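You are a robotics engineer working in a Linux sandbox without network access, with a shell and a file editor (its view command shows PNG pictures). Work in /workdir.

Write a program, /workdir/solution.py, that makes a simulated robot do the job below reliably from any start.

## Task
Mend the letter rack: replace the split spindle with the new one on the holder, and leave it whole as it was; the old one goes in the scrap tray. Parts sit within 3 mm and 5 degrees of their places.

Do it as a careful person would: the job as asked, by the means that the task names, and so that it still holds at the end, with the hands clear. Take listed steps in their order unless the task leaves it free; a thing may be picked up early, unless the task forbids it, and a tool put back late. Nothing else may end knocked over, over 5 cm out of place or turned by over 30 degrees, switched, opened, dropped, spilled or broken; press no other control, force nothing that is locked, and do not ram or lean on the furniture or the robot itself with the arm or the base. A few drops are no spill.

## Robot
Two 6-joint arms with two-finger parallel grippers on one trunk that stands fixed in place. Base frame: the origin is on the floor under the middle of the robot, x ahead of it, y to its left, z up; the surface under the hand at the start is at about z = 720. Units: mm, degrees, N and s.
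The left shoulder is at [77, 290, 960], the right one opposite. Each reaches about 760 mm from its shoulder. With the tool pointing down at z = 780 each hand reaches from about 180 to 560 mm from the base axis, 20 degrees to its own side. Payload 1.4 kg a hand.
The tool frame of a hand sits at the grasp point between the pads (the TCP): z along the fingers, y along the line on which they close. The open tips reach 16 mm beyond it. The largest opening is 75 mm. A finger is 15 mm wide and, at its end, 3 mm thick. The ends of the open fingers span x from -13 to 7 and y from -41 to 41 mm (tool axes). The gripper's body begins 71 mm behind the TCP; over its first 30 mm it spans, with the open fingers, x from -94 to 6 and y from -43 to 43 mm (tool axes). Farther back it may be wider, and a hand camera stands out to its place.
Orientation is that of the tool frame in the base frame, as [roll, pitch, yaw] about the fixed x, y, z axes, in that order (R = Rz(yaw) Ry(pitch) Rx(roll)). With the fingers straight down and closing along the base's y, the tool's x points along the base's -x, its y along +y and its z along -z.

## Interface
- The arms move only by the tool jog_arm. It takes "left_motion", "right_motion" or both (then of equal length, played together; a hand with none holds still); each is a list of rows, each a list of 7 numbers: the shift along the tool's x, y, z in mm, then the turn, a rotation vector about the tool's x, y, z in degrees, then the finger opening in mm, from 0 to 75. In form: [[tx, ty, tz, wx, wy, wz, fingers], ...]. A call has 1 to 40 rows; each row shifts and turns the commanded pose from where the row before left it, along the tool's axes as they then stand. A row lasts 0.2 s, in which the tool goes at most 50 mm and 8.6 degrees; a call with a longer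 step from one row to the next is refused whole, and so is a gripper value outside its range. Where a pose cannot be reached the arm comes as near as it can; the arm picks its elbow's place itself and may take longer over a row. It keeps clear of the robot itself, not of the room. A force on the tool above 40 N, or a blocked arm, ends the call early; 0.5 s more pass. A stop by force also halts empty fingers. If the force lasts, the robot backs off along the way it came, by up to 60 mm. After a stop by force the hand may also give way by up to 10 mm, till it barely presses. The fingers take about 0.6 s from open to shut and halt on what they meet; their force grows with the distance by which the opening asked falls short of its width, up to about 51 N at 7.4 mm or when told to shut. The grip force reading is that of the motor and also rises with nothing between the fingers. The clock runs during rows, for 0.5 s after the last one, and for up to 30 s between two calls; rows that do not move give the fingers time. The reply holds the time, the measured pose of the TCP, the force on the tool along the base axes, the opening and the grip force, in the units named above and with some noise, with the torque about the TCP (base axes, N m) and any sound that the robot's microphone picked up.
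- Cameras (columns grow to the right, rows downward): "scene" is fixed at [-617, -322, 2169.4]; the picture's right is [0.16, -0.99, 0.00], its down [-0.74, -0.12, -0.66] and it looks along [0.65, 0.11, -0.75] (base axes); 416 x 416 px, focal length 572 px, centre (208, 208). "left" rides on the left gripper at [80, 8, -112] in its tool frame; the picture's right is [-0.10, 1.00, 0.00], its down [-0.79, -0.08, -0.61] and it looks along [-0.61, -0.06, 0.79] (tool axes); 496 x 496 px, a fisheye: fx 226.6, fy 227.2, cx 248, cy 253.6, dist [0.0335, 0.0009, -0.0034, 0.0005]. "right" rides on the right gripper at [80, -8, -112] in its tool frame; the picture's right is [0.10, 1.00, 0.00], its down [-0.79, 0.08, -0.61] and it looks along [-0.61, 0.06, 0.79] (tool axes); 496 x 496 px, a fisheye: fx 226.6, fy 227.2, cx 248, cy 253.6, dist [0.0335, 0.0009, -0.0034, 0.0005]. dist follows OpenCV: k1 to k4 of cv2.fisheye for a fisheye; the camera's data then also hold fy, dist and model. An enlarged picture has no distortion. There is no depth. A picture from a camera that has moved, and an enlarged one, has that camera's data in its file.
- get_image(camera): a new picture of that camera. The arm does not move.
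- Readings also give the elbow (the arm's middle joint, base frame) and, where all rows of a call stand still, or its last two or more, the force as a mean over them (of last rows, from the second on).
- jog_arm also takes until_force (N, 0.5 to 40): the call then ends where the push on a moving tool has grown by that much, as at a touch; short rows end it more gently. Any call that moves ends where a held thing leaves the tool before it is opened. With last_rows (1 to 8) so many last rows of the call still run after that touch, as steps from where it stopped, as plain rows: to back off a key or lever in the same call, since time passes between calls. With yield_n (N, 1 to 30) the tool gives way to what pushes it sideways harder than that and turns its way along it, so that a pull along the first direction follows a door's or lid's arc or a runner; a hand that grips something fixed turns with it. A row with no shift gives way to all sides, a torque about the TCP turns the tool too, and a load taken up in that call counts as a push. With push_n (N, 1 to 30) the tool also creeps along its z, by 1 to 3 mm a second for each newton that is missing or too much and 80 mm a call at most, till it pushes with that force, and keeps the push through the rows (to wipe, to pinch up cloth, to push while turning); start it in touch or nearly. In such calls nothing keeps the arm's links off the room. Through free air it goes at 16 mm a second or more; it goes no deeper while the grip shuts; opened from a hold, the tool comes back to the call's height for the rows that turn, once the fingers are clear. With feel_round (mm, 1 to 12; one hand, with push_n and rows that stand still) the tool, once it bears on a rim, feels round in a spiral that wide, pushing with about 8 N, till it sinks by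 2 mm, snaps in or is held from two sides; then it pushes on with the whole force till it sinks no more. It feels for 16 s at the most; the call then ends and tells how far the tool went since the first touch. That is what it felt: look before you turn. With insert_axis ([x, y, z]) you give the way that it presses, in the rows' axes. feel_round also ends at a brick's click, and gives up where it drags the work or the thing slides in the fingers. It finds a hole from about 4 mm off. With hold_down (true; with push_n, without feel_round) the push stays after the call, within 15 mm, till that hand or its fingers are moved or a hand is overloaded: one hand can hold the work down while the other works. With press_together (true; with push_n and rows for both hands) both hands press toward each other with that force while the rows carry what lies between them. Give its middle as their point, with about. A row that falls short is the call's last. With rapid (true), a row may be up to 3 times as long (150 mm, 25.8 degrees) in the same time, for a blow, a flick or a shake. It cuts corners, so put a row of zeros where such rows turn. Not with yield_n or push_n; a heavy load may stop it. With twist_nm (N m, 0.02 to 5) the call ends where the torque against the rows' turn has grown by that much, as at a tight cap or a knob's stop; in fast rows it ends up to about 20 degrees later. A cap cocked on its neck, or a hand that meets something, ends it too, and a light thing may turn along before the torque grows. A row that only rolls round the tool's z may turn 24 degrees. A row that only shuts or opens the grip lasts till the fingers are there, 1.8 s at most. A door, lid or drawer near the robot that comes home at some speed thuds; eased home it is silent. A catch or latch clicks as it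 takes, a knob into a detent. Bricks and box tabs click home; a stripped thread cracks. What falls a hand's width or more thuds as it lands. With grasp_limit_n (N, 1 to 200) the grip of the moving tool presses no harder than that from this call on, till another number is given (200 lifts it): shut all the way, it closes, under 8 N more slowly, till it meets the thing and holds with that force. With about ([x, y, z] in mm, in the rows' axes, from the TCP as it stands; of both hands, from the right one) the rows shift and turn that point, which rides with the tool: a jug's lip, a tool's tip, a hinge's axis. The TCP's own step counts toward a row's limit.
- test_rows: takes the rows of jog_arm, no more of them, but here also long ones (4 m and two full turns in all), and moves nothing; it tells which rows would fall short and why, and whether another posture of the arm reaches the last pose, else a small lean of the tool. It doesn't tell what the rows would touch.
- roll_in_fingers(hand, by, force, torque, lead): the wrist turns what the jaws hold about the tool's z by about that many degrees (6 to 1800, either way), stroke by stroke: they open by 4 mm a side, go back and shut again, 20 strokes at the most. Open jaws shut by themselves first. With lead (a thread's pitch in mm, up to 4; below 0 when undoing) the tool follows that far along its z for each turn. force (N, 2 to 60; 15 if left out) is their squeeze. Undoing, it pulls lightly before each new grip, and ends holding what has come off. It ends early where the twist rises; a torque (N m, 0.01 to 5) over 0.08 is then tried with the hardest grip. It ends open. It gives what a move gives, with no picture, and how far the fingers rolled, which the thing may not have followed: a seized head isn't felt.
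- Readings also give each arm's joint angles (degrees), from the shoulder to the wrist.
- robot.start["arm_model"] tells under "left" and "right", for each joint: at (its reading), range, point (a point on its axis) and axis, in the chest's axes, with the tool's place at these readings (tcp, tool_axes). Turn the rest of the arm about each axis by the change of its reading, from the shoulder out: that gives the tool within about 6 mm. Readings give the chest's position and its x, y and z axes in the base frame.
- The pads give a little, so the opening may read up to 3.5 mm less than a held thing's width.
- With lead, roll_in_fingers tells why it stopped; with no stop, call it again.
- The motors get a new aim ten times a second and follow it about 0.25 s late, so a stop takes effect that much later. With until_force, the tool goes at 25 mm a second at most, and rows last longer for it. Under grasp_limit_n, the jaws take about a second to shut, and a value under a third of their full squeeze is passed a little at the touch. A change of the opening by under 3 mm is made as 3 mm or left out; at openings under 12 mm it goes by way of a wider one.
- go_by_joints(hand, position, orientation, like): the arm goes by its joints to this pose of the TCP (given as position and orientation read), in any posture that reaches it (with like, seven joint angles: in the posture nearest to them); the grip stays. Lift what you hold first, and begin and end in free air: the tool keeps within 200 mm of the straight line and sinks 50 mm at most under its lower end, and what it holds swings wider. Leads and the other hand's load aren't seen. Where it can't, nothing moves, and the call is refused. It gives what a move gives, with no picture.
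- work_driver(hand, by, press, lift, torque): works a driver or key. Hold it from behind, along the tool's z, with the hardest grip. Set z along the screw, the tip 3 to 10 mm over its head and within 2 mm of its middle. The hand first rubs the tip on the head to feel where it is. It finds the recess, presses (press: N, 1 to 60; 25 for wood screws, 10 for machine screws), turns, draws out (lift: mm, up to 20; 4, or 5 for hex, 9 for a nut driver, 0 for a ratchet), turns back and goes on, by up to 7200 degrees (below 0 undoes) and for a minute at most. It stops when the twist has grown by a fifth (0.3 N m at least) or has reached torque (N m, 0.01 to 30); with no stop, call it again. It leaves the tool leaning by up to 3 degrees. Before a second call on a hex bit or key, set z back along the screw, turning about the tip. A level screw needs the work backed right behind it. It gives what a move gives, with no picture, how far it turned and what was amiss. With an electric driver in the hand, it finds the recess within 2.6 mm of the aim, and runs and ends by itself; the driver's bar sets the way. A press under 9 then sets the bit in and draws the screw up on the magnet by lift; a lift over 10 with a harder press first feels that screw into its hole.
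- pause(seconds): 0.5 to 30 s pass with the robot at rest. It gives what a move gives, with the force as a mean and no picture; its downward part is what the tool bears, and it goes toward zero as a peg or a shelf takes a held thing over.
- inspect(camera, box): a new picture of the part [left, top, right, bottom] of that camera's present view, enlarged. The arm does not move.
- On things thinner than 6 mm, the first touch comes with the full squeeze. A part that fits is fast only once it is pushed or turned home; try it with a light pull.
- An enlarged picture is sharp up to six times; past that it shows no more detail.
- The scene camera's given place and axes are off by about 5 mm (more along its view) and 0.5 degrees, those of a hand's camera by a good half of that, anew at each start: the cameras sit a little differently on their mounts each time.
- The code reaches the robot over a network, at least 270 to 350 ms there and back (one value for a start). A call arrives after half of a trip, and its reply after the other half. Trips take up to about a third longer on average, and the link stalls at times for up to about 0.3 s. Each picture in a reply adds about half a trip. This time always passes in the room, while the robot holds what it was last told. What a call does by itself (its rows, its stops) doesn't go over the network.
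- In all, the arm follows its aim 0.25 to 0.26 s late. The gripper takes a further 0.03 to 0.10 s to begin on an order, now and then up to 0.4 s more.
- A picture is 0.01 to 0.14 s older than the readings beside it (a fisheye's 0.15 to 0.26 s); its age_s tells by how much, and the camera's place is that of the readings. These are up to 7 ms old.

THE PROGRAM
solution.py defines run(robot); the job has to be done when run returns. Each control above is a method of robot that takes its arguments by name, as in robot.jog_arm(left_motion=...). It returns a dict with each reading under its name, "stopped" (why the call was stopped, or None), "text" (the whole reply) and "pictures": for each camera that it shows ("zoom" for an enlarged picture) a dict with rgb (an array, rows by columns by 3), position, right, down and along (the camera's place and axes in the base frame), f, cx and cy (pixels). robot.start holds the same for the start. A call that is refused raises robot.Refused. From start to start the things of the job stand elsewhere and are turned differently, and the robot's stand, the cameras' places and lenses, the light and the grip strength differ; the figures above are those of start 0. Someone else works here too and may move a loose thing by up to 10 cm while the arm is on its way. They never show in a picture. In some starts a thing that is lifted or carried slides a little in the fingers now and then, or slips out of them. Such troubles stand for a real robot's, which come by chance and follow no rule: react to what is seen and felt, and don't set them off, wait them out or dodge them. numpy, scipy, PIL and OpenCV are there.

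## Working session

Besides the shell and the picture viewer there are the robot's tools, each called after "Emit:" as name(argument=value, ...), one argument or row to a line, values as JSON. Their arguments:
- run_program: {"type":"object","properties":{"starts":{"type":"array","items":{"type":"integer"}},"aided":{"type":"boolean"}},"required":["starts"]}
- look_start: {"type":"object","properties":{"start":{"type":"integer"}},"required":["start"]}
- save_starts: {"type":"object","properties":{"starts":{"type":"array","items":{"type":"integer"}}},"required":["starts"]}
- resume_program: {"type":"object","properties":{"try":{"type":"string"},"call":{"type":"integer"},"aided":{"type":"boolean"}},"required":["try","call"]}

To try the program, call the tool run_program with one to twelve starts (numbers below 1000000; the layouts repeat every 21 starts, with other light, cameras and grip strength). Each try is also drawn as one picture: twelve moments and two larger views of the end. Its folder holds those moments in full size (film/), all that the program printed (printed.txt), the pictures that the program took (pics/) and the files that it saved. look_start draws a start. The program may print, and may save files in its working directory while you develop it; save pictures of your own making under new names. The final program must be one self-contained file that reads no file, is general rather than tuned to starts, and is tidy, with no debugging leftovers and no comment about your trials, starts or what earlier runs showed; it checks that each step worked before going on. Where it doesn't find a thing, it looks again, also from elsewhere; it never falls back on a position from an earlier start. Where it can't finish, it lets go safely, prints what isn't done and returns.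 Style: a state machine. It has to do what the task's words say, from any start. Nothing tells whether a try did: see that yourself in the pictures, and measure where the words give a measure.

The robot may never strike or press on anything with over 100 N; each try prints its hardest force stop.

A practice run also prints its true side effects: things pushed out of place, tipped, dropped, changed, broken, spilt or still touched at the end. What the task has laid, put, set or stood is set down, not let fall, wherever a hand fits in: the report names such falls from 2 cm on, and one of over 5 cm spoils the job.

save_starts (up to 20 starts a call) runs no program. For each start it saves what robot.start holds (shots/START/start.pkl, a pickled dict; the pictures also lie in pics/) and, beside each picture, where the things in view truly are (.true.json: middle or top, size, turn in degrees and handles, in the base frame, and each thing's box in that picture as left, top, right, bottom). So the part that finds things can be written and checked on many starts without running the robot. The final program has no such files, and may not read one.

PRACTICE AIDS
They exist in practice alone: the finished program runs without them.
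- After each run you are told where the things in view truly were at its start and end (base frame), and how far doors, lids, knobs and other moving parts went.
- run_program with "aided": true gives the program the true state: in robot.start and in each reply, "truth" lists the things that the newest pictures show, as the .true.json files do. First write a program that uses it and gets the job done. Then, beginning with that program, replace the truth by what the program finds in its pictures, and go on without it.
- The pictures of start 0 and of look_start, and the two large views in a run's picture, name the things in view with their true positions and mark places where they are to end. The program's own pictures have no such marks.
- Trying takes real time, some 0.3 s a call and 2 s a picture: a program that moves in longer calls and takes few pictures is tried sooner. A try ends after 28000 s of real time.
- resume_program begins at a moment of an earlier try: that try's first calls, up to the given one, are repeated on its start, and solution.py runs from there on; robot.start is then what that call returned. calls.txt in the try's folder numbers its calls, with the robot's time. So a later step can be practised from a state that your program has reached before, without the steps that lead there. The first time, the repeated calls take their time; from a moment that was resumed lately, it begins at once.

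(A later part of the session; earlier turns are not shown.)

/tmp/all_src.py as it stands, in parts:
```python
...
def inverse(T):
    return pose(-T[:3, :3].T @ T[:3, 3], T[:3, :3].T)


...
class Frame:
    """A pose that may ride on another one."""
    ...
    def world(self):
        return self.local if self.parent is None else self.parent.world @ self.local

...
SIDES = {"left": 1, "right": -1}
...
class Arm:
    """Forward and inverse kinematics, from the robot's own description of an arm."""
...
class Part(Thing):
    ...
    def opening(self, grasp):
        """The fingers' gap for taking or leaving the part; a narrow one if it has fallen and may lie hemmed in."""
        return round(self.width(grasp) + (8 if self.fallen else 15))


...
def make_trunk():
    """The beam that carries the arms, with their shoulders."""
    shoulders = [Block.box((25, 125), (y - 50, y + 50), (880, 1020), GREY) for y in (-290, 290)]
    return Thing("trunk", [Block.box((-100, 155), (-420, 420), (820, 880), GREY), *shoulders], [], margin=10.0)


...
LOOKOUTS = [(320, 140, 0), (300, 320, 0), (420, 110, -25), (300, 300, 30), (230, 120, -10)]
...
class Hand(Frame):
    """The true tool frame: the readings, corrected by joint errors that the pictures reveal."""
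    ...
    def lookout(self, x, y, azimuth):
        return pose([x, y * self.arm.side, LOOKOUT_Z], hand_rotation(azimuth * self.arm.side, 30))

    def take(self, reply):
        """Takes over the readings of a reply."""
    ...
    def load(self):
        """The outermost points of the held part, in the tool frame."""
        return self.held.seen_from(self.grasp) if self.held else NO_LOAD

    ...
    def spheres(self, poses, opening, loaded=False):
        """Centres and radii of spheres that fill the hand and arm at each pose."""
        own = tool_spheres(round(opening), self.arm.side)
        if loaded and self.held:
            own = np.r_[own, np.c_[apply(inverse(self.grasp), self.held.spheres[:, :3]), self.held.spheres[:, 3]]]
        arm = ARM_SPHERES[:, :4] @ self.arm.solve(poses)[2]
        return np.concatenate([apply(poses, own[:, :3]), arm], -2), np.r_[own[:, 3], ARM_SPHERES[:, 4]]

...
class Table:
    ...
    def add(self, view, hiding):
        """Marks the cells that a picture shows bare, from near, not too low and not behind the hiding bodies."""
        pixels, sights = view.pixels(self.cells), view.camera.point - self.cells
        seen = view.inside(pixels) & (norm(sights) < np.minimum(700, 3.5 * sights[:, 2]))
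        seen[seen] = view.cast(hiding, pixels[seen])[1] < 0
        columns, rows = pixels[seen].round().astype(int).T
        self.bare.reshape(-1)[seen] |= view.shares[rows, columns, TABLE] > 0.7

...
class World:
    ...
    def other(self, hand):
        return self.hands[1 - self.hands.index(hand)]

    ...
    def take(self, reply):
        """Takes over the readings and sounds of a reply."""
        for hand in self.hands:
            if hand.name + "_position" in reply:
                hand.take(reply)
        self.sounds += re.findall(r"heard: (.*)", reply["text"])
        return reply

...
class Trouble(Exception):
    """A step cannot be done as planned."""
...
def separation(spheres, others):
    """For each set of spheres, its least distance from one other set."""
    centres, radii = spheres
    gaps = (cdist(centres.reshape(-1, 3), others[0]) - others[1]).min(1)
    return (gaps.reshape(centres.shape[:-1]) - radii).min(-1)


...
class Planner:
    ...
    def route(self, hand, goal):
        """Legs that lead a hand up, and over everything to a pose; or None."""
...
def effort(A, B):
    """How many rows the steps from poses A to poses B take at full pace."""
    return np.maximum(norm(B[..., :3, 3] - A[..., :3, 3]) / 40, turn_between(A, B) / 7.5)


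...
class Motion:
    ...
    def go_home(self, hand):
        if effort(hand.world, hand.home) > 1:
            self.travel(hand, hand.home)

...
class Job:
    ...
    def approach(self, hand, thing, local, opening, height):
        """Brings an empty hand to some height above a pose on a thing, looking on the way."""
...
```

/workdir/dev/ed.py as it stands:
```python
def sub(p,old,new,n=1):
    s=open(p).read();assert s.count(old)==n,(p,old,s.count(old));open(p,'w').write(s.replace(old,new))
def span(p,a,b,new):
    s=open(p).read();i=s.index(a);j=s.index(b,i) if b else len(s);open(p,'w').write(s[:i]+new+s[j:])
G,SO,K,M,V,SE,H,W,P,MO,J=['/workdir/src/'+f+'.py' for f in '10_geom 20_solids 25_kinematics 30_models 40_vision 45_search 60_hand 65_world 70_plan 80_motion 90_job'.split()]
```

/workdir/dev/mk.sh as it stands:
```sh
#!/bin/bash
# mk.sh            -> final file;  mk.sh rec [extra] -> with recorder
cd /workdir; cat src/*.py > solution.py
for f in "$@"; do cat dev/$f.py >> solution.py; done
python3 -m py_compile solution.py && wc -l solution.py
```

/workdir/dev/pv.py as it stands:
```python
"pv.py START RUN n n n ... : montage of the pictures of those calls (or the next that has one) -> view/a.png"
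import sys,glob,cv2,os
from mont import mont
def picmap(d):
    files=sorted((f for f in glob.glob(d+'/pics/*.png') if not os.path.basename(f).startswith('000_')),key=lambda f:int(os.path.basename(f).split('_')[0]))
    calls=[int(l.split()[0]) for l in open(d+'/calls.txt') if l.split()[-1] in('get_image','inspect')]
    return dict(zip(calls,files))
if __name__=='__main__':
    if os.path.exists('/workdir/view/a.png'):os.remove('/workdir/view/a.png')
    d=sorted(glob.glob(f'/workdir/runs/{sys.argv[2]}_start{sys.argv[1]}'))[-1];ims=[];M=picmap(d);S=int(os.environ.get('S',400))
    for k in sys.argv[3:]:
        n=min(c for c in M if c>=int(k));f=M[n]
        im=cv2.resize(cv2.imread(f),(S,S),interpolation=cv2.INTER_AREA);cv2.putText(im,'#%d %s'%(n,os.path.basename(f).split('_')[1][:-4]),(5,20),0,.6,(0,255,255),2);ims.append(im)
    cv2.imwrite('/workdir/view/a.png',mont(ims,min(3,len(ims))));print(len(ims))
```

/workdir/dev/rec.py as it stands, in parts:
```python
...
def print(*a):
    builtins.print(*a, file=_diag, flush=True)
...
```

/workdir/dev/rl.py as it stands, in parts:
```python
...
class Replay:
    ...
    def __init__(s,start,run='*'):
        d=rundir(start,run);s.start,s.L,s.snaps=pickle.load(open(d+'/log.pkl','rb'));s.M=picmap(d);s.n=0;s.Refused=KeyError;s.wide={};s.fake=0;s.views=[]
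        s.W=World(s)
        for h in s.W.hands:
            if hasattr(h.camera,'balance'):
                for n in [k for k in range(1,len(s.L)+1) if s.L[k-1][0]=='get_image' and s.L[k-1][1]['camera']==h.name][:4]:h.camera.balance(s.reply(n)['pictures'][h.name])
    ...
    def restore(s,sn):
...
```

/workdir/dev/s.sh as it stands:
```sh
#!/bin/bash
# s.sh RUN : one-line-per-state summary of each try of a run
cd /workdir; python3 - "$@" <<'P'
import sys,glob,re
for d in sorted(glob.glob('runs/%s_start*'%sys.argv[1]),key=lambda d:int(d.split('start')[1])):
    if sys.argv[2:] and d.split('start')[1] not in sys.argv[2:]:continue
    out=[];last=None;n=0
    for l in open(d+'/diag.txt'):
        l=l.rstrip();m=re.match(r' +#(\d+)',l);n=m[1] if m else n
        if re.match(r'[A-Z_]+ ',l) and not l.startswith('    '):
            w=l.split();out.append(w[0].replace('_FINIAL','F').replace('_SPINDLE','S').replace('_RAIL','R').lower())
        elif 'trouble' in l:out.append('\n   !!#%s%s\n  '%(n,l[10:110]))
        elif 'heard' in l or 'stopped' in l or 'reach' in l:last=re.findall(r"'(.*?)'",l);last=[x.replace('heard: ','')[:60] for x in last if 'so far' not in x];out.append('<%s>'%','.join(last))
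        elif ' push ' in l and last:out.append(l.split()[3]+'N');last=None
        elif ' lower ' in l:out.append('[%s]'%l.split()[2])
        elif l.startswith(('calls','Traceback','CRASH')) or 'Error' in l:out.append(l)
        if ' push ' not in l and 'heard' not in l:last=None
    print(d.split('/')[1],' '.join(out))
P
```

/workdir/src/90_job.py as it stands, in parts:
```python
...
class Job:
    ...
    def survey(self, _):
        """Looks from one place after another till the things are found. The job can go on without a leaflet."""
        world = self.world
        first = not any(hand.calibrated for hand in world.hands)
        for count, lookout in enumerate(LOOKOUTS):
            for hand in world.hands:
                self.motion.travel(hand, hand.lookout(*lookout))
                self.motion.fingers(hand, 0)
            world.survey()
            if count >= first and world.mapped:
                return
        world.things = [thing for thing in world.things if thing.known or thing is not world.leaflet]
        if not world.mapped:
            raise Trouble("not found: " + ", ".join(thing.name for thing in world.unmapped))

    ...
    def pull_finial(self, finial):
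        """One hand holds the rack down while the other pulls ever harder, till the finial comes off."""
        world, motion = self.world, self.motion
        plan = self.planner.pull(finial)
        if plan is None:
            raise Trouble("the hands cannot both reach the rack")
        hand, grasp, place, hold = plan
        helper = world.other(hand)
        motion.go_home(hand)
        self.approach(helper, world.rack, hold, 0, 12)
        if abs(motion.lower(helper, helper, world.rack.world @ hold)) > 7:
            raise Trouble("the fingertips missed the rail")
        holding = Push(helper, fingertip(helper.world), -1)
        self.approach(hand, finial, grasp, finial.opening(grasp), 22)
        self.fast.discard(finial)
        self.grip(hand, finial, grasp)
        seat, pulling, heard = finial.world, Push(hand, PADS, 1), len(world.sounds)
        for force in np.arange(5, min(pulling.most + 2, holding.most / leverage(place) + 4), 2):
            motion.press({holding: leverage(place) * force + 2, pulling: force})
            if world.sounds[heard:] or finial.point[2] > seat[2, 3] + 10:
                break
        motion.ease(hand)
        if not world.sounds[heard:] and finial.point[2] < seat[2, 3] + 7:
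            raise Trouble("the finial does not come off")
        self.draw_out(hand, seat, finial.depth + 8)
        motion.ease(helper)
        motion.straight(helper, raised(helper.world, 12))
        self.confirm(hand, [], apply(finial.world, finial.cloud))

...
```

```bash
cd /workdir/dev; cat > e_1.py <<'EOF'
from ed import *
sub(J,'''        first = not any(hand.calibrated for hand in world.hands)
        for count''','''        first = not any(hand.calibrated for hand in world.hands)
        for hand in world.hands:
            self.motion.go_home(hand)
        for count''')
sub(J,'''        self.approach(hand, finial, grasp, finial.opening(grasp), 22)
        self.fast.discard(finial)
''','''        self.approach(hand, finial, grasp, finial.opening(grasp), 22)
        if effort(helper.world, world.rack.world @ hold) > 1:
            raise Trouble("the fingertips have left the rail")
        self.fast.discard(finial)
''')
EOF
python3 e_1.py; rm e_1.py; cat > t_st.py <<'EOF'
"all known start poses: routes home and on to the lookouts, with their least separation"
from rl import *
import glob
worst=[];seen=set()
for f in sorted(glob.glob('/workdir/runs/0[23]*_start*/log.pkl'))[::-1]:
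    st=int(f.split('start')[1].split('/')[0])
    if st in seen or int(f.split('/')[3][:3])<23:continue
    seen.add(st);start=pickle.load(open(f,'rb'))[0]
    W=World.__new__(World);W.hands=[]
    for n in SIDES:
        h=Hand.__new__(Hand);Frame.__init__(h);h.name=n;h.arm=Arm(start,n);h.errors=np.zeros(6);h.held=None;h.fingers=[];h.take(start);h.home=h.lookout(*LOOKOUTS[1]);W.hands.append(h)
    W.trunk=make_trunk();W.things=[];P=Planner(W);row=[]
    for lk in [LOOKOUTS[1]]+LOOKOUTS:
        for h in W.hands:
            o=W.other(h);legs=P.route(h,h.lookout(*lk))
            if legs is None:row.append(-99);continue
            path=np.concatenate(legs);row.append(separation(h.spheres(path,h.gap),o.spheres(o.world,o.gap)).min());h.local=path[-1]
            if lk is not LOOKOUTS[1]:h.gap=0
    worst.append(row)
worst=np.array(worst);print(len(worst),worst.min(0))
EOF
python3 t_st.py
cat > t_hp.py <<'EOF'
from rl import *
out=[]
for run,sts in (('032',[99,100,101,102,103,105,106,107,108,109,110]),('031',[67,82,88,90,91,92,93,94,95,96,97,98])):
  for st in sts:
    R=Replay(st,run);W=R.W;state=None;k=0
    for i,sn in enumerate(R.snaps):
        if sn['kind'].isupper():state=sn['kind'];k=0
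        elif state=='PULL_FINIAL' and sn['kind']=='look':
            k+=1
            if k==2:
                h,wanted,pts=R.restore(sn);R.restore(R.snaps[i+1]);helper=h;hold=None
                a=inverse(W.rack.world)@h.world
            if k==5:
                R.restore(sn);
            if k==4:
                R.restore(sn);b=inverse(W.rack.world)@helper.world;out.append(effort(a,b))
print(np.round(out,2))
EOF
python3 t_hp.py
```

```text
102 [ 47.05 176.98 335.45 120.55 120.45 336.59 329.87  95.82  95.72 298.21 271.01  70.91]
[0.03 0.02 0.13 0.1  0.02 0.04 0.04 0.04 0.06 0.04 0.1  0.1  0.08 0.03 0.04 0.12 0.14 0.04 0.13 0.05 0.01 0.03 0.07 0.02 0.07 0.02 0.11 0.08 0.19 0.04 0.01 0.03 0.02
 0.06 0.07 0.05 0.03 0.03 0.07 0.17 0.08 0.05 0.04 0.12 0.07 0.06]
```

```bash
cd /workdir; bash dev/mk.sh rec; rm -rf src_033; cp -r src src_033
```

```text
2354 solution.py
```

Emit:
run_program(
  starts=[104,111,112,113,114,115,116,117,118,119,120,121],
  aided=true,
)

```text
start 104: the program ran to its end; ended at 825 s after 512 calls; force stops 0; side effects: none; picture: runs/033_start104/film.png
truly, at the start (base frame, mm): letter rack middle [506.0, 154.0, 772.0], turned -98.0 degrees; spindle middle [484.0, 194.0, 768.0], turned -98.0 degrees; spindle middle [619.0, -71.0, 772.0], turned -79.0 degrees; spindle middle [473.0, 121.0, 768.0], turned -98.0 degrees; top rail middle [478.0, 158.0, 804.0], turned -98.0 degrees; ball finial middle [489.0, 231.0, 823.0], turned -98.0 degrees; ball finial middle [468.0, 85.0, 823.0], turned -98.0 degrees; split spindle middle [478.0, 158.0, 768.0], turned -98.0 degrees; tray top [520.0, 370.0, 724.0], turned -90.0 degrees; scrap tray middle [520.0, 370.0, 731.0], turned -90.0 degrees; holder middle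 [619.0, -71.0, 731.0], turned -79.0 degrees
truly, at the end (base frame, mm): letter rack middle [506.0, 153.0, 772.0], turned -98.0 degrees; spindle middle [484.0, 193.0, 768.0], turned -98.0 degrees; spindle middle [478.0, 157.0, 768.0], turned -23.0 degrees; spindle middle [473.0, 120.0, 768.0], turned -95.0 degrees; top rail middle [478.0, 157.0, 804.0], turned -98.0 degrees; ball finial middle [489.0, 230.0, 823.0], turned -98.0 degrees; ball finial middle [467.0, 83.0, 823.0], turned 7.0 degrees; split spindle middle [529.0, 352.0, 731.0], turned 10.0 degrees; tray top [520.0, 370.0, 724.0], turned -90.0 degrees; scrap tray middle [520.0, 370.0, 731.0], turned -90.0 degrees

start 111: the program ran to its end; ended at 891 s after 526 calls; force stops 0; side effects: none; picture: runs/033_start111/film.png
truly, at the start (base frame, mm): letter rack middle [545.0, 56.0, 772.0], turned -86.0 degrees; spindle middle [515.0, 91.0, 768.0], turned -86.0 degrees; spindle middle [539.0, -253.0, 772.0], turned -67.0 degrees; spindle middle [520.0, 17.0, 768.0], turned -86.0 degrees; top rail middle [517.0, 54.0, 804.0], turned -86.0 degrees; ball finial middle [513.0, 128.0, 823.0], turned -86.0 degrees; ball finial middle [522.0, -20.0, 823.0], turned -86.0 degrees; split spindle middle [517.0, 54.0, 768.0], turned -86.0 degrees; tray top [570.0, 270.0, 724.0], turned -90.0 degrees; holder middle [539.0, -253.0, 731.0], turned -67.0 degrees; scrap tray middle [570.0, 270.0, 731.0], turned -90.0 degrees
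truly, at the end (base frame, mm): letter rack middle [546.0, 55.0, 772.0], turned -87.0 degrees; spindle middle [516.0, 91.0, 768.0], turned -87.0 degrees; spindle middle [518.0, 54.0, 768.0], turned 4.0 degrees; spindle middle [520.0, 17.0, 768.0], turned -87.0 degrees; top rail middle [518.0, 54.0, 804.0], turned -87.0 degrees; ball finial middle [513.0, 128.0, 823.0], turned 78.0 degrees; ball finial middle [522.0, -20.0, 823.0], turned 137.0 degrees; split spindle middle [573.0, 249.0, 731.0], turned 14.0 degrees; tray top [572.0, 269.0, 724.0], turned -90.0 degrees; holder middle [537.0, -253.0, 731.0], turned -67.0 degrees; scrap tray middle [572.0, 269.0, 731.0], turned -90.0 degrees

start 112: the program ran to its end; ended at 855 s after 526 calls; force stops 0; side effects: none; picture: runs/033_start112/film.png
truly, at the start (base frame, mm): letter rack middle [526.0, 20.0, 772.0], turned -91.0 degrees; spindle middle [499.0, 57.0, 768.0], turned -91.0 degrees; spindle middle [534.0, -156.0, 772.0], turned -81.0 degrees; spindle middle [498.0, -17.0, 768.0], turned -91.0 degrees; top rail middle [498.0, 20.0, 804.0], turned -91.0 degrees; ball finial middle [499.0, 94.0, 823.0], turned -91.0 degrees; ball finial middle [497.0, -54.0, 823.0], turned -91.0 degrees; split spindle middle [498.0, 20.0, 768.0], turned -91.0 degrees; tray top [520.0, 320.0, 724.0], turned -90.0 degrees; holder middle [534.0, -156.0, 731.0], turned -81.0 degrees; scrap tray middle [520.0, 320.0, 731.0], turned -90.0 degrees
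truly, at the end (base frame, mm): letter rack middle [525.0, 20.0, 772.0], turned -91.0 degrees; spindle middle [498.0, 58.0, 768.0], turned -91.0 degrees; spindle middle [497.0, 21.0, 768.0], turned -31.0 degrees; spindle middle [496.0, -16.0, 768.0], turned -91.0 degrees; top rail middle [497.0, 21.0, 804.0], turned -91.0 degrees; ball finial middle [498.0, 95.0, 823.0], turned -16.0 degrees; ball finial middle [495.0, -53.0, 823.0], turned -77.0 degrees; split spindle middle [532.0, 299.0, 731.0], turned 20.0 degrees; tray top [520.0, 320.0, 724.0], turned -90.0 degrees; scrap tray middle [520.0, 320.0, 731.0], turned -90.0 degrees; holder middle [533.0, -156.0, 731.0], turned -81.0 degrees

start 113: the program ran to its end; ended at 833 s after 472 calls; force stops 0; side effects: none; picture: runs/033_start113/film.png
truly, at the start (base frame, mm): letter rack middle [408.0, 6.0, 772.0], turned -119.0 degrees; spindle middle [401.0, 52.0, 768.0], turned -119.0 degrees; spindle middle [573.0, -139.0, 772.0], turned -61.0 degrees; spindle middle [365.0, -13.0, 768.0], turned -119.0 degrees; top rail middle [383.0, 19.0, 804.0], turned -119.0 degrees; ball finial middle [419.0, 84.0, 823.0], turned -119.0 degrees; ball finial middle [347.0, -45.0, 823.0], turned -119.0 degrees; split spindle middle [383.0, 19.0, 768.0], turned -119.0 degrees; tray top [318.0, 205.0, 724.0], turned -45.0 degrees; scrap tray middle [318.0, 205.0, 731.0], turned -45.0 degrees; holder middle [573.0, -139.0, 731.0], turned -61.0 degrees; letter rack leaflet middle [658.0, 304.0, 853.0], turned -48.0 degrees
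truly, at the end (base frame, mm): letter rack middle [407.0, 6.0, 772.0], turned -119.0 degrees; spindle middle [400.0, 52.0, 768.0], turned -119.0 degrees; spindle middle [383.0, 20.0, 768.0], turned -74.0 degrees; spindle middle [364.0, -12.0, 768.0], turned -119.0 degrees; top rail middle [383.0, 19.0, 804.0], turned -119.0 degrees; ball finial middle [418.0, 84.0, 823.0], turned -119.0 degrees; ball finial middle [346.0, -45.0, 823.0], turned -104.0 degrees; split spindle middle [309.0, 227.0, 731.0], turned 165.0 degrees; tray top [319.0, 207.0, 724.0], turned -45.0 degrees; scrap tray middle [319.0, 207.0, 731.0], turned -45.0 degrees; letter rack leaflet middle [658.0, 304.0, 853.0], turned -48.0 degrees

start 114: the program ran to its end; ended at 786 s after 497 calls; force stops 0; side effects: none; picture: runs/033_start114/film.png
truly, at the start (base frame, mm): letter rack middle [432.0, 0.0, 772.0], turned -67.0 degrees; spindle middle [391.0, 23.0, 768.0], turned -67.0 degrees; spindle middle [627.0, -73.0, 772.0], turned -43.0 degrees; spindle middle [420.0, -45.0, 768.0], turned -67.0 degrees; top rail middle [406.0, -11.0, 804.0], turned -67.0 degrees; ball finial middle [377.0, 57.0, 823.0], turned -67.0 degrees; ball finial middle [435.0, -79.0, 823.0], turned -67.0 degrees; split spindle middle [406.0, -11.0, 768.0], turned -67.0 degrees; tray top [344.0, 218.0, 724.0], turned -134.0 degrees; scrap tray middle [344.0, 218.0, 731.0], turned -134.0 degrees; holder middle [627.0, -73.0, 731.0], turned -43.0 degrees; letter rack leaflet middle [686.0, 239.0, 853.0], turned -29.0 degrees
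truly, at the end (base frame, mm): letter rack middle [433.0, 1.0, 772.0], turned -67.0 degrees; spindle middle [393.0, 24.0, 768.0], turned -67.0 degrees; spindle middle [408.0, -10.0, 768.0], turned -37.0 degrees; spindle middle [422.0, -44.0, 768.0], turned -67.0 degrees; top rail middle [408.0, -10.0, 804.0], turned -67.0 degrees; ball finial middle [379.0, 58.0, 823.0], turned -67.0 degrees; ball finial middle [436.0, -78.0, 823.0], turned -67.0 degrees; split spindle middle [366.0, 227.0, 731.0], turned 141.0 degrees; tray top [346.0, 220.0, 724.0], turned -134.0 degrees; scrap tray middle [346.0, 220.0, 731.0], turned -134.0 degrees

start 115: the program ran to its end; ended at 780 s after 487 calls; force stops 0; side effects: none; picture: runs/033_start115/film.png
truly, at the start (base frame, mm): letter rack middle [445.0, 12.0, 772.0], turned -83.0 degrees; spindle middle [413.0, 46.0, 768.0], turned -83.0 degrees; spindle middle [596.0, -67.0, 772.0], turned -69.0 degrees; spindle middle [422.0, -28.0, 768.0], turned -83.0 degrees; top rail middle [417.0, 9.0, 804.0], turned -83.0 degrees; ball finial middle [408.0, 82.0, 823.0], turned -83.0 degrees; ball finial middle [427.0, -65.0, 823.0], turned -83.0 degrees; split spindle middle [417.0, 9.0, 768.0], turned -83.0 degrees; tray top [334.0, 221.0, 724.0], turned 9.0 degrees; scrap tray middle [334.0, 221.0, 731.0], turned 9.0 degrees; holder middle [596.0, -67.0, 731.0], turned -69.0 degrees; letter rack leaflet middle [665.0, 224.0, 853.0], turned -52.0 degrees
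truly, at the end (base frame, mm): letter rack middle [445.0, 14.0, 772.0], turned -83.0 degrees; spindle middle [412.0, 47.0, 768.0], turned -83.0 degrees; spindle middle [417.0, 11.0, 768.0], turned -68.0 degrees; spindle middle [422.0, -26.0, 768.0], turned -83.0 degrees; top rail middle [417.0, 10.0, 804.0], turned -83.0 degrees; ball finial middle [408.0, 84.0, 823.0], turned -82.0 degrees; ball finial middle [426.0, -63.0, 823.0], turned -83.0 degrees; split spindle middle [356.0, 230.0, 731.0], turned 128.0 degrees; tray top [336.0, 222.0, 724.0], turned 9.0 degrees; scrap tray middle [336.0, 222.0, 731.0], turned 9.0 degrees

start 116: the program ran to its end; ended at 830 s after 489 calls; force stops 0; side effects: none; picture: runs/033_start116/film.png
truly, at the start (base frame, mm): letter rack middle [466.0, -115.0, 772.0], turned -15.0 degrees; spindle middle [423.0, -132.0, 768.0], turned -15.0 degrees; spindle middle [626.0, 83.0, 772.0], turned -22.0 degrees; spindle middle [494.0, -151.0, 768.0], turned -15.0 degrees; top rail middle [459.0, -142.0, 804.0], turned -15.0 degrees; ball finial middle [387.0, -122.0, 823.0], turned -15.0 degrees; ball finial middle [530.0, -161.0, 823.0], turned -15.0 degrees; split spindle middle [459.0, -142.0, 768.0], turned -15.0 degrees; tray top [477.0, 163.0, 724.0], turned -2.0 degrees; scrap tray middle [477.0, 163.0, 731.0], turned -2.0 degrees; holder middle [626.0, 83.0, 731.0], turned -22.0 degrees; letter rack leaflet middle [631.0, 331.0, 853.0], turned -43.0 degrees
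truly, at the end (base frame, mm): letter rack middle [464.0, -115.0, 772.0], turned -16.0 degrees; spindle middle [421.0, -133.0, 768.0], turned -16.0 degrees; spindle middle [457.0, -143.0, 768.0], turned -30.0 degrees; spindle middle [493.0, -152.0, 768.0], turned -16.0 degrees; top rail middle [457.0, -142.0, 804.0], turned -15.0 degrees; ball finial middle [386.0, -123.0, 823.0], turned -16.0 degrees; ball finial middle [528.0, -162.0, 823.0], turned 119.0 degrees; split spindle middle [497.0, 171.0, 731.0], turned -33.0 degrees; tray top [479.0, 164.0, 724.0], turned -2.0 degrees; scrap tray middle [479.0, 164.0, 731.0], turned -2.0 degrees; letter rack leaflet middle [631.0, 331.0, 853.0], turned -43.0 degrees

start 117: the program ran to its end; ended at 855 s after 512 calls; force stops 0; side effects: none; picture: runs/033_start117/film.png
truly, at the start (base frame, mm): letter rack middle [387.0, 1.0, 772.0], turned -116.0 degrees; spindle middle [378.0, 46.0, 768.0], turned -116.0 degrees; spindle middle [573.0, -110.0, 772.0], turned -62.0 degrees; spindle middle [345.0, -20.0, 768.0], turned -116.0 degrees; top rail middle [362.0, 13.0, 804.0], turned -116.0 degrees; ball finial middle [394.0, 80.0, 823.0], turned -116.0 degrees; ball finial middle [329.0, -54.0, 823.0], turned -116.0 degrees; split spindle middle [362.0, 13.0, 768.0], turned -116.0 degrees; tray top [312.0, 196.0, 724.0], turned 69.0 degrees; scrap tray middle [312.0, 196.0, 731.0], turned 69.0 degrees; letter rack leaflet middle [569.0, 350.0, 853.0], turned -61.0 degrees; holder middle [573.0, -110.0, 731.0], turned -62.0 degrees
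truly, at the end (base frame, mm): letter rack middle [387.0, 1.0, 772.0], turned -116.0 degrees; spindle middle [378.0, 47.0, 768.0], turned -116.0 degrees; spindle middle [362.0, 13.0, 768.0], turned -131.0 degrees; spindle middle [345.0, -19.0, 768.0], turned -116.0 degrees; top rail middle [361.0, 13.0, 804.0], turned -117.0 degrees; ball finial middle [394.0, 80.0, 823.0], turned -103.0 degrees; ball finial middle [329.0, -53.0, 823.0], turned -86.0 degrees; split spindle middle [318.0, 169.0, 731.0], turned 161.0 degrees; tray top [311.0, 193.0, 724.0], turned 69.0 degrees; scrap tray middle [311.0, 193.0, 731.0], turned 69.0 degrees; letter rack leaflet middle [569.0, 350.0, 853.0], turned -61.0 degrees

start 118: the program ran to its end; ended at 849 s after 524 calls; force stops 0; side effects: none; picture: runs/033_start118/film.png
truly, at the start (base frame, mm): letter rack middle [455.0, 9.0, 772.0], turned -85.0 degrees; spindle middle [424.0, 43.0, 768.0], turned -85.0 degrees; spindle middle [622.0, -148.0, 772.0], turned -22.0 degrees; spindle middle [430.0, -31.0, 768.0], turned -85.0 degrees; top rail middle [427.0, 6.0, 804.0], turned -85.0 degrees; ball finial middle [421.0, 80.0, 823.0], turned -85.0 degrees; ball finial middle [434.0, -68.0, 823.0], turned -85.0 degrees; split spindle middle [427.0, 6.0, 768.0], turned -85.0 degrees; tray top [318.0, 205.0, 724.0], turned -45.0 degrees; scrap tray middle [318.0, 205.0, 731.0], turned -45.0 degrees; letter rack leaflet middle [581.0, 289.0, 853.0], turned -29.0 degrees; holder middle [622.0, -148.0, 731.0], turned -22.0 degrees
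truly, at the end (base frame, mm): letter rack middle [455.0, 10.0, 772.0], turned -85.0 degrees; spindle middle [424.0, 45.0, 768.0], turned -85.0 degrees; spindle middle [427.0, 8.0, 768.0], turned -10.0 degrees; spindle middle [430.0, -29.0, 768.0], turned -86.0 degrees; top rail middle [427.0, 8.0, 804.0], turned -86.0 degrees; ball finial middle [421.0, 81.0, 823.0], turned -85.0 degrees; ball finial middle [433.0, -66.0, 823.0], turned -86.0 degrees; split spindle middle [297.0, 215.0, 731.0], turned -160.0 degrees; tray top [318.0, 207.0, 724.0], turned -45.0 degrees; scrap tray middle [318.0, 207.0, 731.0], turned -45.0 degrees; letter rack leaflet middle [581.0, 289.0, 853.0], turned -29.0 degrees

start 119: the program ran to its end; ended at 809 s after 509 calls; force stops 0; side effects: none; picture: runs/033_start119/film.png
truly, at the start (base frame, mm): letter rack middle [502.0, -51.0, 772.0], turned -73.0 degrees; spindle middle [464.0, -25.0, 768.0], turned -73.0 degrees; spindle middle [503.0, -251.0, 772.0], turned -147.0 degrees; spindle middle [486.0, -95.0, 768.0], turned -73.0 degrees; top rail middle [475.0, -60.0, 804.0], turned -73.0 degrees; ball finial middle [453.0, 11.0, 823.0], turned -73.0 degrees; ball finial middle [497.0, -130.0, 823.0], turned -73.0 degrees; split spindle middle [475.0, -60.0, 768.0], turned -73.0 degrees; tray top [687.0, 151.0, 724.0], turned -34.0 degrees; holder middle [503.0, -251.0, 731.0], turned -147.0 degrees; scrap tray middle [687.0, 151.0, 731.0], turned -34.0 degrees
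truly, at the end (base frame, mm): letter rack middle [501.0, -50.0, 772.0], turned -73.0 degrees; spindle middle [463.0, -23.0, 768.0], turned -73.0 degrees; spindle middle [474.0, -59.0, 768.0], turned 18.0 degrees; spindle middle [485.0, -93.0, 768.0], turned -72.0 degrees; top rail middle [474.0, -58.0, 804.0], turned -73.0 degrees; ball finial middle [452.0, 12.0, 823.0], turned 63.0 degrees; ball finial middle [496.0, -129.0, 823.0], turned -72.0 degrees; split spindle middle [691.0, 160.0, 731.0], turned -27.0 degrees; tray top [689.0, 152.0, 724.0], turned -34.0 degrees; holder middle [502.0, -252.0, 731.0], turned -147.0 degrees

start 120: the program ran to its end; ended at 1044 s after 634 calls; force stops 0; side effects: none; picture: runs/033_start120/film.png
truly, at the start (base frame, mm): letter rack middle [473.0, -68.0, 772.0], turned 149.0 degrees; spindle middle [519.0, -64.0, 768.0], turned 149.0 degrees; spindle middle [451.0, -281.0, 772.0], turned -113.0 degrees; spindle middle [456.0, -25.0, 768.0], turned 149.0 degrees; top rail middle [488.0, -44.0, 804.0], turned 149.0 degrees; ball finial middle [551.0, -83.0, 823.0], turned 149.0 degrees; ball finial middle [425.0, -6.0, 823.0], turned 149.0 degrees; split spindle middle [488.0, -44.0, 768.0], turned 149.0 degrees; tray top [629.0, 106.0, 724.0], turned -135.0 degrees; holder middle [451.0, -281.0, 731.0], turned -113.0 degrees; scrap tray middle [629.0, 106.0, 731.0], turned -135.0 degrees; letter rack leaflet middle [708.0, -282.0, 853.0], turned -137.0 degrees
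truly, at the end (base frame, mm): letter rack middle [473.0, -69.0, 772.0], turned 149.0 degrees; spindle middle [519.0, -64.0, 768.0], turned 149.0 degrees; spindle middle [488.0, -45.0, 768.0], turned -46.0 degrees; spindle middle [456.0, -26.0, 768.0], turned 149.0 degrees; top rail middle [488.0, -45.0, 804.0], turned 149.0 degrees; ball finial middle [551.0, -83.0, 823.0], turned 12.0 degrees; ball finial middle [424.0, -7.0, 823.0], turned -137.0 degrees; split spindle middle [640.0, 127.0, 731.0], turned 133.0 degrees; tray top [631.0, 107.0, 724.0], turned -135.0 degrees; holder middle [451.0, -281.0, 731.0], turned -113.0 degrees

start 121: the program ran to its end; ended at 846 s after 510 calls; force stops 0; side effects: none; picture: runs/033_start121/film.png
truly, at the start (base frame, mm): letter rack middle [489.0, -120.0, 772.0], turned -89.0 degrees; spindle middle [461.0, -83.0, 768.0], turned -89.0 degrees; spindle middle [622.0, -127.0, 772.0], turned -130.0 degrees; spindle middle [462.0, -157.0, 768.0], turned -89.0 degrees; top rail middle [461.0, -120.0, 804.0], turned -89.0 degrees; ball finial middle [460.0, -46.0, 823.0], turned -89.0 degrees; ball finial middle [462.0, -194.0, 823.0], turned -89.0 degrees; split spindle middle [461.0, -120.0, 768.0], turned -89.0 degrees; tray top [558.0, 193.0, 724.0], turned -158.0 degrees; holder middle [622.0, -127.0, 731.0], turned -130.0 degrees; scrap tray middle [558.0, 193.0, 731.0], turned -158.0 degrees
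truly, at the end (base frame, mm): letter rack middle [489.0, -119.0, 772.0], turned -89.0 degrees; spindle middle [461.0, -82.0, 768.0], turned -89.0 degrees; spindle middle [461.0, -119.0, 768.0], turned -165.0 degrees; spindle middle [461.0, -156.0, 768.0], turned -89.0 degrees; top rail middle [461.0, -120.0, 804.0], turned -89.0 degrees; ball finial middle [460.0, -45.0, 823.0], turned 61.0 degrees; ball finial middle [462.0, -193.0, 823.0], turned -91.0 degrees; split spindle middle [578.0, 207.0, 731.0], turned 138.0 degrees; tray top [559.0, 194.0, 724.0], turned -158.0 degrees; scrap tray middle [559.0, 194.0, 731.0], turned -158.0 degrees
```

```bash
cd /workdir; python3 dev/judge.py 033 | cut -c1-80 | awk '{print $1,$3,$NF}' | tr '\n' ';'; echo; bash dev/s.sh 033 | sed -e 's/pullf \[[-0-9.]*\] <pop> [0-9]*N park \[[-0-9.]*\]/P/g'
```

```text
033_start104 1.0 OK;033_start111 1.1 OK;033_start112 0.8 OK;033_start113 1.0 OK;033_start114 1.0 OK;033_start115 0.6 OK;033_start116 1.5 OK;033_start117 1.0 OK;033_start118 0.7 OK;033_start119 0.7 OK;033_start120 0.5 OK;033_start121 1.0 OK;
033_start104 P P liftr park [-0.9] scrap [-2.3] fits [-0.8] fitr [-0.3] fitf [-0.2] <snap> 17N fitf [8.1] [1.0] <snap> 20N calls 512 cpu 135 clock 824.4
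033_start111 P P liftr park [-0.8] scrap [-2.6] fits [-0.4] fitr [-0.2] fitf [8.0] [7.5] [1.3] <snap> 17N fitf [5.7] [-0.5] <snap> 20N calls 526 cpu 129 clock 891.1
033_start112 P P liftr park [0.2] scrap [5.8] fits [-0.2] fitr [-0.9] fitf [1.1] <snap> 17N fitf [7.3] [7.1] [-0.4] <snap> 20N calls 526 cpu 143 clock 855.0
033_start113 P P liftr park <thud,stopped in row 7 (left hand): the held thing left the tool; > 
   !!#182 the rail slipped out
   seek scrap [-2.0] fits [-1.2] fitr [-0.0] fitf [1.7] <snap> 14N fitf [0.2] <snap> 24N calls 472 cpu 178 clock 832.4
033_start114 P P liftr park [-0.4] scrap [-2.7] fits [-1.1] fitr [-0.4] fitf [0.5] <snap> 12N fitf [0.5] <snap> 14N calls 497 cpu 121 clock 786.2
033_start115 P P liftr park [-0.4] scrap [-3.0] fits [-0.5] fitr [-0.6] fitf [0.3] <snap> 14N fitf [1.2] <snap> 12N calls 487 cpu 123 clock 779.8
033_start116 P P liftr park [3.0] scrap [-3.7] fits [-0.8] fitr [18.7] [-0.6] fitf [0.8] <snap> 14N fitf [-0.3] <snap> 10N calls 489 cpu 128 clock 829.6
033_start117 P P liftr park [0.6] scrap [-1.6] fits [0.2] fitr [-0.8] fitf [-0.9] <snap> 20N fitf [0.2] <snap> 22N calls 512 cpu 162 clock 854.5
033_start118 P P liftr park [0.2] scrap [-2.9] fits [-1.7] fitr [-0.9] fitf [6.7] [6.2] [0.2] <snap> 10N fitf [0.9] <snap> 22N calls 524 cpu 145 clock 849.2
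033_start119 P P liftr park [-0.1] scrap [-1.2] fits [-0.9] fitr [-0.4] fitf [1.1] <snap> 14N fitf [1.7] <snap> 22N calls 509 cpu 103 clock 808.4
033_start120 P P liftr park [-0.1] scrap [-3.2] fits [-0.6] fitr [20.3] [0.0] fitf [0.2] <stopped in row 12 (right hand): the arm was blocked; the com> 
   !!#438 stopped in row 12 (right hand): the arm was blocked; the commanded pose is now the measured one
   fitf [6.8] [-0.1] <stopped in row 12 (right hand): the arm was blocked; the com> 
   !!#480 stopped in row 12 (right hand): the arm was blocked; the commanded pose is now the measured one
   park [-2.0] fitf [6.7] [1.0] <snap> 10N fitf [0.3] <snap> 20N calls 634 cpu 144 clock 1043.4
033_start121 P P liftr park [-0.8] scrap [-3.6] fits [-0.5] fitr [-1.2] fitf [1.6] <snap> 14N fitf [-0.4] <snap> 17N calls 510 cpu 128 clock 846.1
```

```bash
cd /workdir; awk '/FIT_FINIAL/{f=1} f' runs/033_start120/diag.txt | cut -c1-190 | grep -v "look\|settle" | sed -n 1,52p
```

```text
FIT_FINIAL finial
    transfer finial ('r t10 az-165 q6 92 room26', 'grasp', array([ 0.7, -2.8, 23.5]), 10)
    #384 travel r t10 az-165 q6 92 room17 [ 401. -147.  875.] off [ 1.1  0.2 -1.5]
    #387 locate r finial ('0.94', 94, array([ 400.6, -149.9,  720. ]), 151, 0)
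    #402 lift None gap 19.2 0:1.0/0.2/-0 2:2.2/0.4/-2 4:1.7/0.6/-3 8:0.4/0.6/-3
    #407 travel r t10 az45 q6 -107 room11 [550. -78. 879.] off [ 0.4 -2.3  3.4]
    #427 lower 0.2 gap 19.2 21:1.0/0.2/-0 21:0.6/0.2/2 20:0.3/0.2/4 17:1.2/0.3/4 15:0.5/0.3/4 11:1.4/0.2/2 11:0.9/0.3/5 7:1.0/0.3/4 7:0.6/0.2/6 4:0.9/0.1/6 1:0.6/0.1/5 1:0.5/0.1/7 1:0.6/0.1/
    #428 push r 7 moved [-1.2 -0.3 -1.7] F [-1.7 -0.9  6.1]
    #429 push r 10 moved [-1.2 -0.  -3.1] F [0.4 1.7 9.9]
    #430 push r 12 moved [-1.6 -1.5 -3.4] F [-1.7 -2.2  7.2]
    #431 push r 14 moved [-1.5 -0.1 -2.8] F [0.9 1.1 8.2]
    #432 push r 17 moved [-0.9 -2.1 -3.2] F [1.  0.3 8. ]
    #433 push r 20 moved [-1.9 -1.4 -3.4] F [-2.9 -1.8  7.2]
    #434 push r 22 moved [-1.9 -1.1 -3.4] F [-4.2 -1.5  8.9]
    #435 push r 24 moved [-1.7 -2.1 -3.4] F [-2.7 -2.   8.5]
    #436 push r 27 moved [-1.7  0.4 -2.7] F [2.7 1.2 8.7]
    #437 push r 30 moved [-2.2 -1.4 -3.5] F [-2.2 -1.   7.3]
    #438 ['stopped in row 12 (right hand): the arm was blocked; the commanded pose is now the measured one']
  trouble: stopped in row 12 (right hand): the arm was blocked; the commanded pose is now the measured one
FIT_FINIAL finial
    #443 travel r t9 az31 q6 -106 room11 [550. -78. 880.] off [-0.9  0.7 -2.6]
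    #461 lower 6.8 gap 19.2 23:0.5/0.3/1 20:0.9/0.1/1 21:0.0/0.3/4 21:1.5/0.7/7 16:0.7/0.0/4 14:1.7/0.2/5 12:0.6/0.2/5 9:0.2/0.2/5 7:0.7/0.1/5 7:0.7/0.0/7 7:0.6/0.1/10 -0:0.5/0.0/12
    #462 push r 4 moved [-2.7  1.4 -6.2] F [ 0.2 -0.5  1.5]
    #469 lower -0.1 gap 19.2 1:2.9/1.4/3 1:2.8/0.8/5 1:2.3/0.6/8 -0:1.9/0.6/9 0:1.4/0.2/12 -0:1.5/0.1/14
    #470 push r 7 moved [-2.2  1.1 -1.1] F [-0.8 -1.8  5.7]
    #471 push r 10 moved [-2.7  1.4 -1.7] F [-0.3  0.2  8.7]
    #472 push r 12 moved [-2.5  1.3 -2. ] F [0.7 0.  8.5]
    #473 push r 14 moved [-2.8  1.3 -2.5] F [-1.6 -1.7  7. ]
    #474 push r 17 moved [-2.5  1.7 -2.4] F [0.6 0.1 8.2]
    #475 push r 20 moved [-2.9  0.9 -3.3] F [-2.4 -0.2  7.6]
    #476 push r 22 moved [-3.1  2.2 -3.3] F [-3.1 -2.7  7.5]
    #477 push r 24 moved [-2.7  1.1 -3.3] F [-1.3 -0.4  7.7]
    #478 push r 27 moved [-2.4  1.2 -3.1] F [-0.2  0.5  8.9]
    #479 push r 30 moved [-3.1  1.4 -3.5] F [-2.4 -0.8  7.8]
    #480 ['stopped in row 12 (right hand): the arm was blocked; the commanded pose is now the measured one']
  trouble: stopped in row 12 (right hand): the arm was blocked; the commanded pose is now the measured one
PARK finial
    #485 travel r t9 az24 q6 -93 room25 [ 325. -129.  880.] off [-0.3  2.8 -0.6]
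    #508 lower -2.0 gap 19.2 23:0.6/0.5/2 20:0.3/0.5/2 18:1.1/0.2/3 16:1.4/0.3/2 13:1.0/0.1/2 11:0.6/0.1/3 8:0.4/0.2/2 6:0.8/0.2/3 3:1.4/0.3/2 0:1.7/0.4/2 -2:1.6/0.5/2 -2:1.3/0.7/5 -2:1.3/0.
FIT_FINIAL finial
    transfer finial ('r t16 az-20 q6 -73 room45', 'grasp', array([-0.9, -1.3, 23.8]), 16)
    #516 travel r t16 az-20 q6 -73 room45 [ 324. -128.  874.] off [-0.1  1.5  1. ]
    #530 lift None gap 20.0 1:0.9/0.1/-2 4:1.0/0.2/-1 7:2.4/0.5/-2
    #534 travel r t16 az-5 q6 -104 room14 [549. -78. 878.] off [-0.3  2.   2.5]
    #550 lower 6.7 gap 19.6 23:0.3/0.5/2 19:0.5/0.3/1 18:0.5/0.4/2 16:0.6/0.3/3 14:0.6/0.3/4 11:0.2/0.3/3 10:0.5/0.3/4 8:0.4/0.3/5 7:0.5/0.2/7 7:0.5/0.4/9 -1:0.2/0.1/11
    #551 push r 4 moved [-1.8  0.2 -5.6] F [-0.2 -0.4  3.2]
    #558 lower 1.0 gap 19.6 2:0.6/0.7/4 2:0.4/0.2/6 1:0.5/0.3/8 2:0.7/0.2/11 1:0.4/0.2/12 0:0.3/0.1/15
    #559 push r 7 moved [-1.6  0.6 -1.8] F [-0.2 -0.6  7.3]
    #560 ['heard: snap']
    #560 push r 10 moved [-2.3  0.6 -3.1] F [0.1 0.  8. ]
FIT_FINIAL finial
    transfer finial ('l t0 az-88 q6 -1 room17', 'grasp', array([ 2.5, -0. , 23.6]), 0)
```

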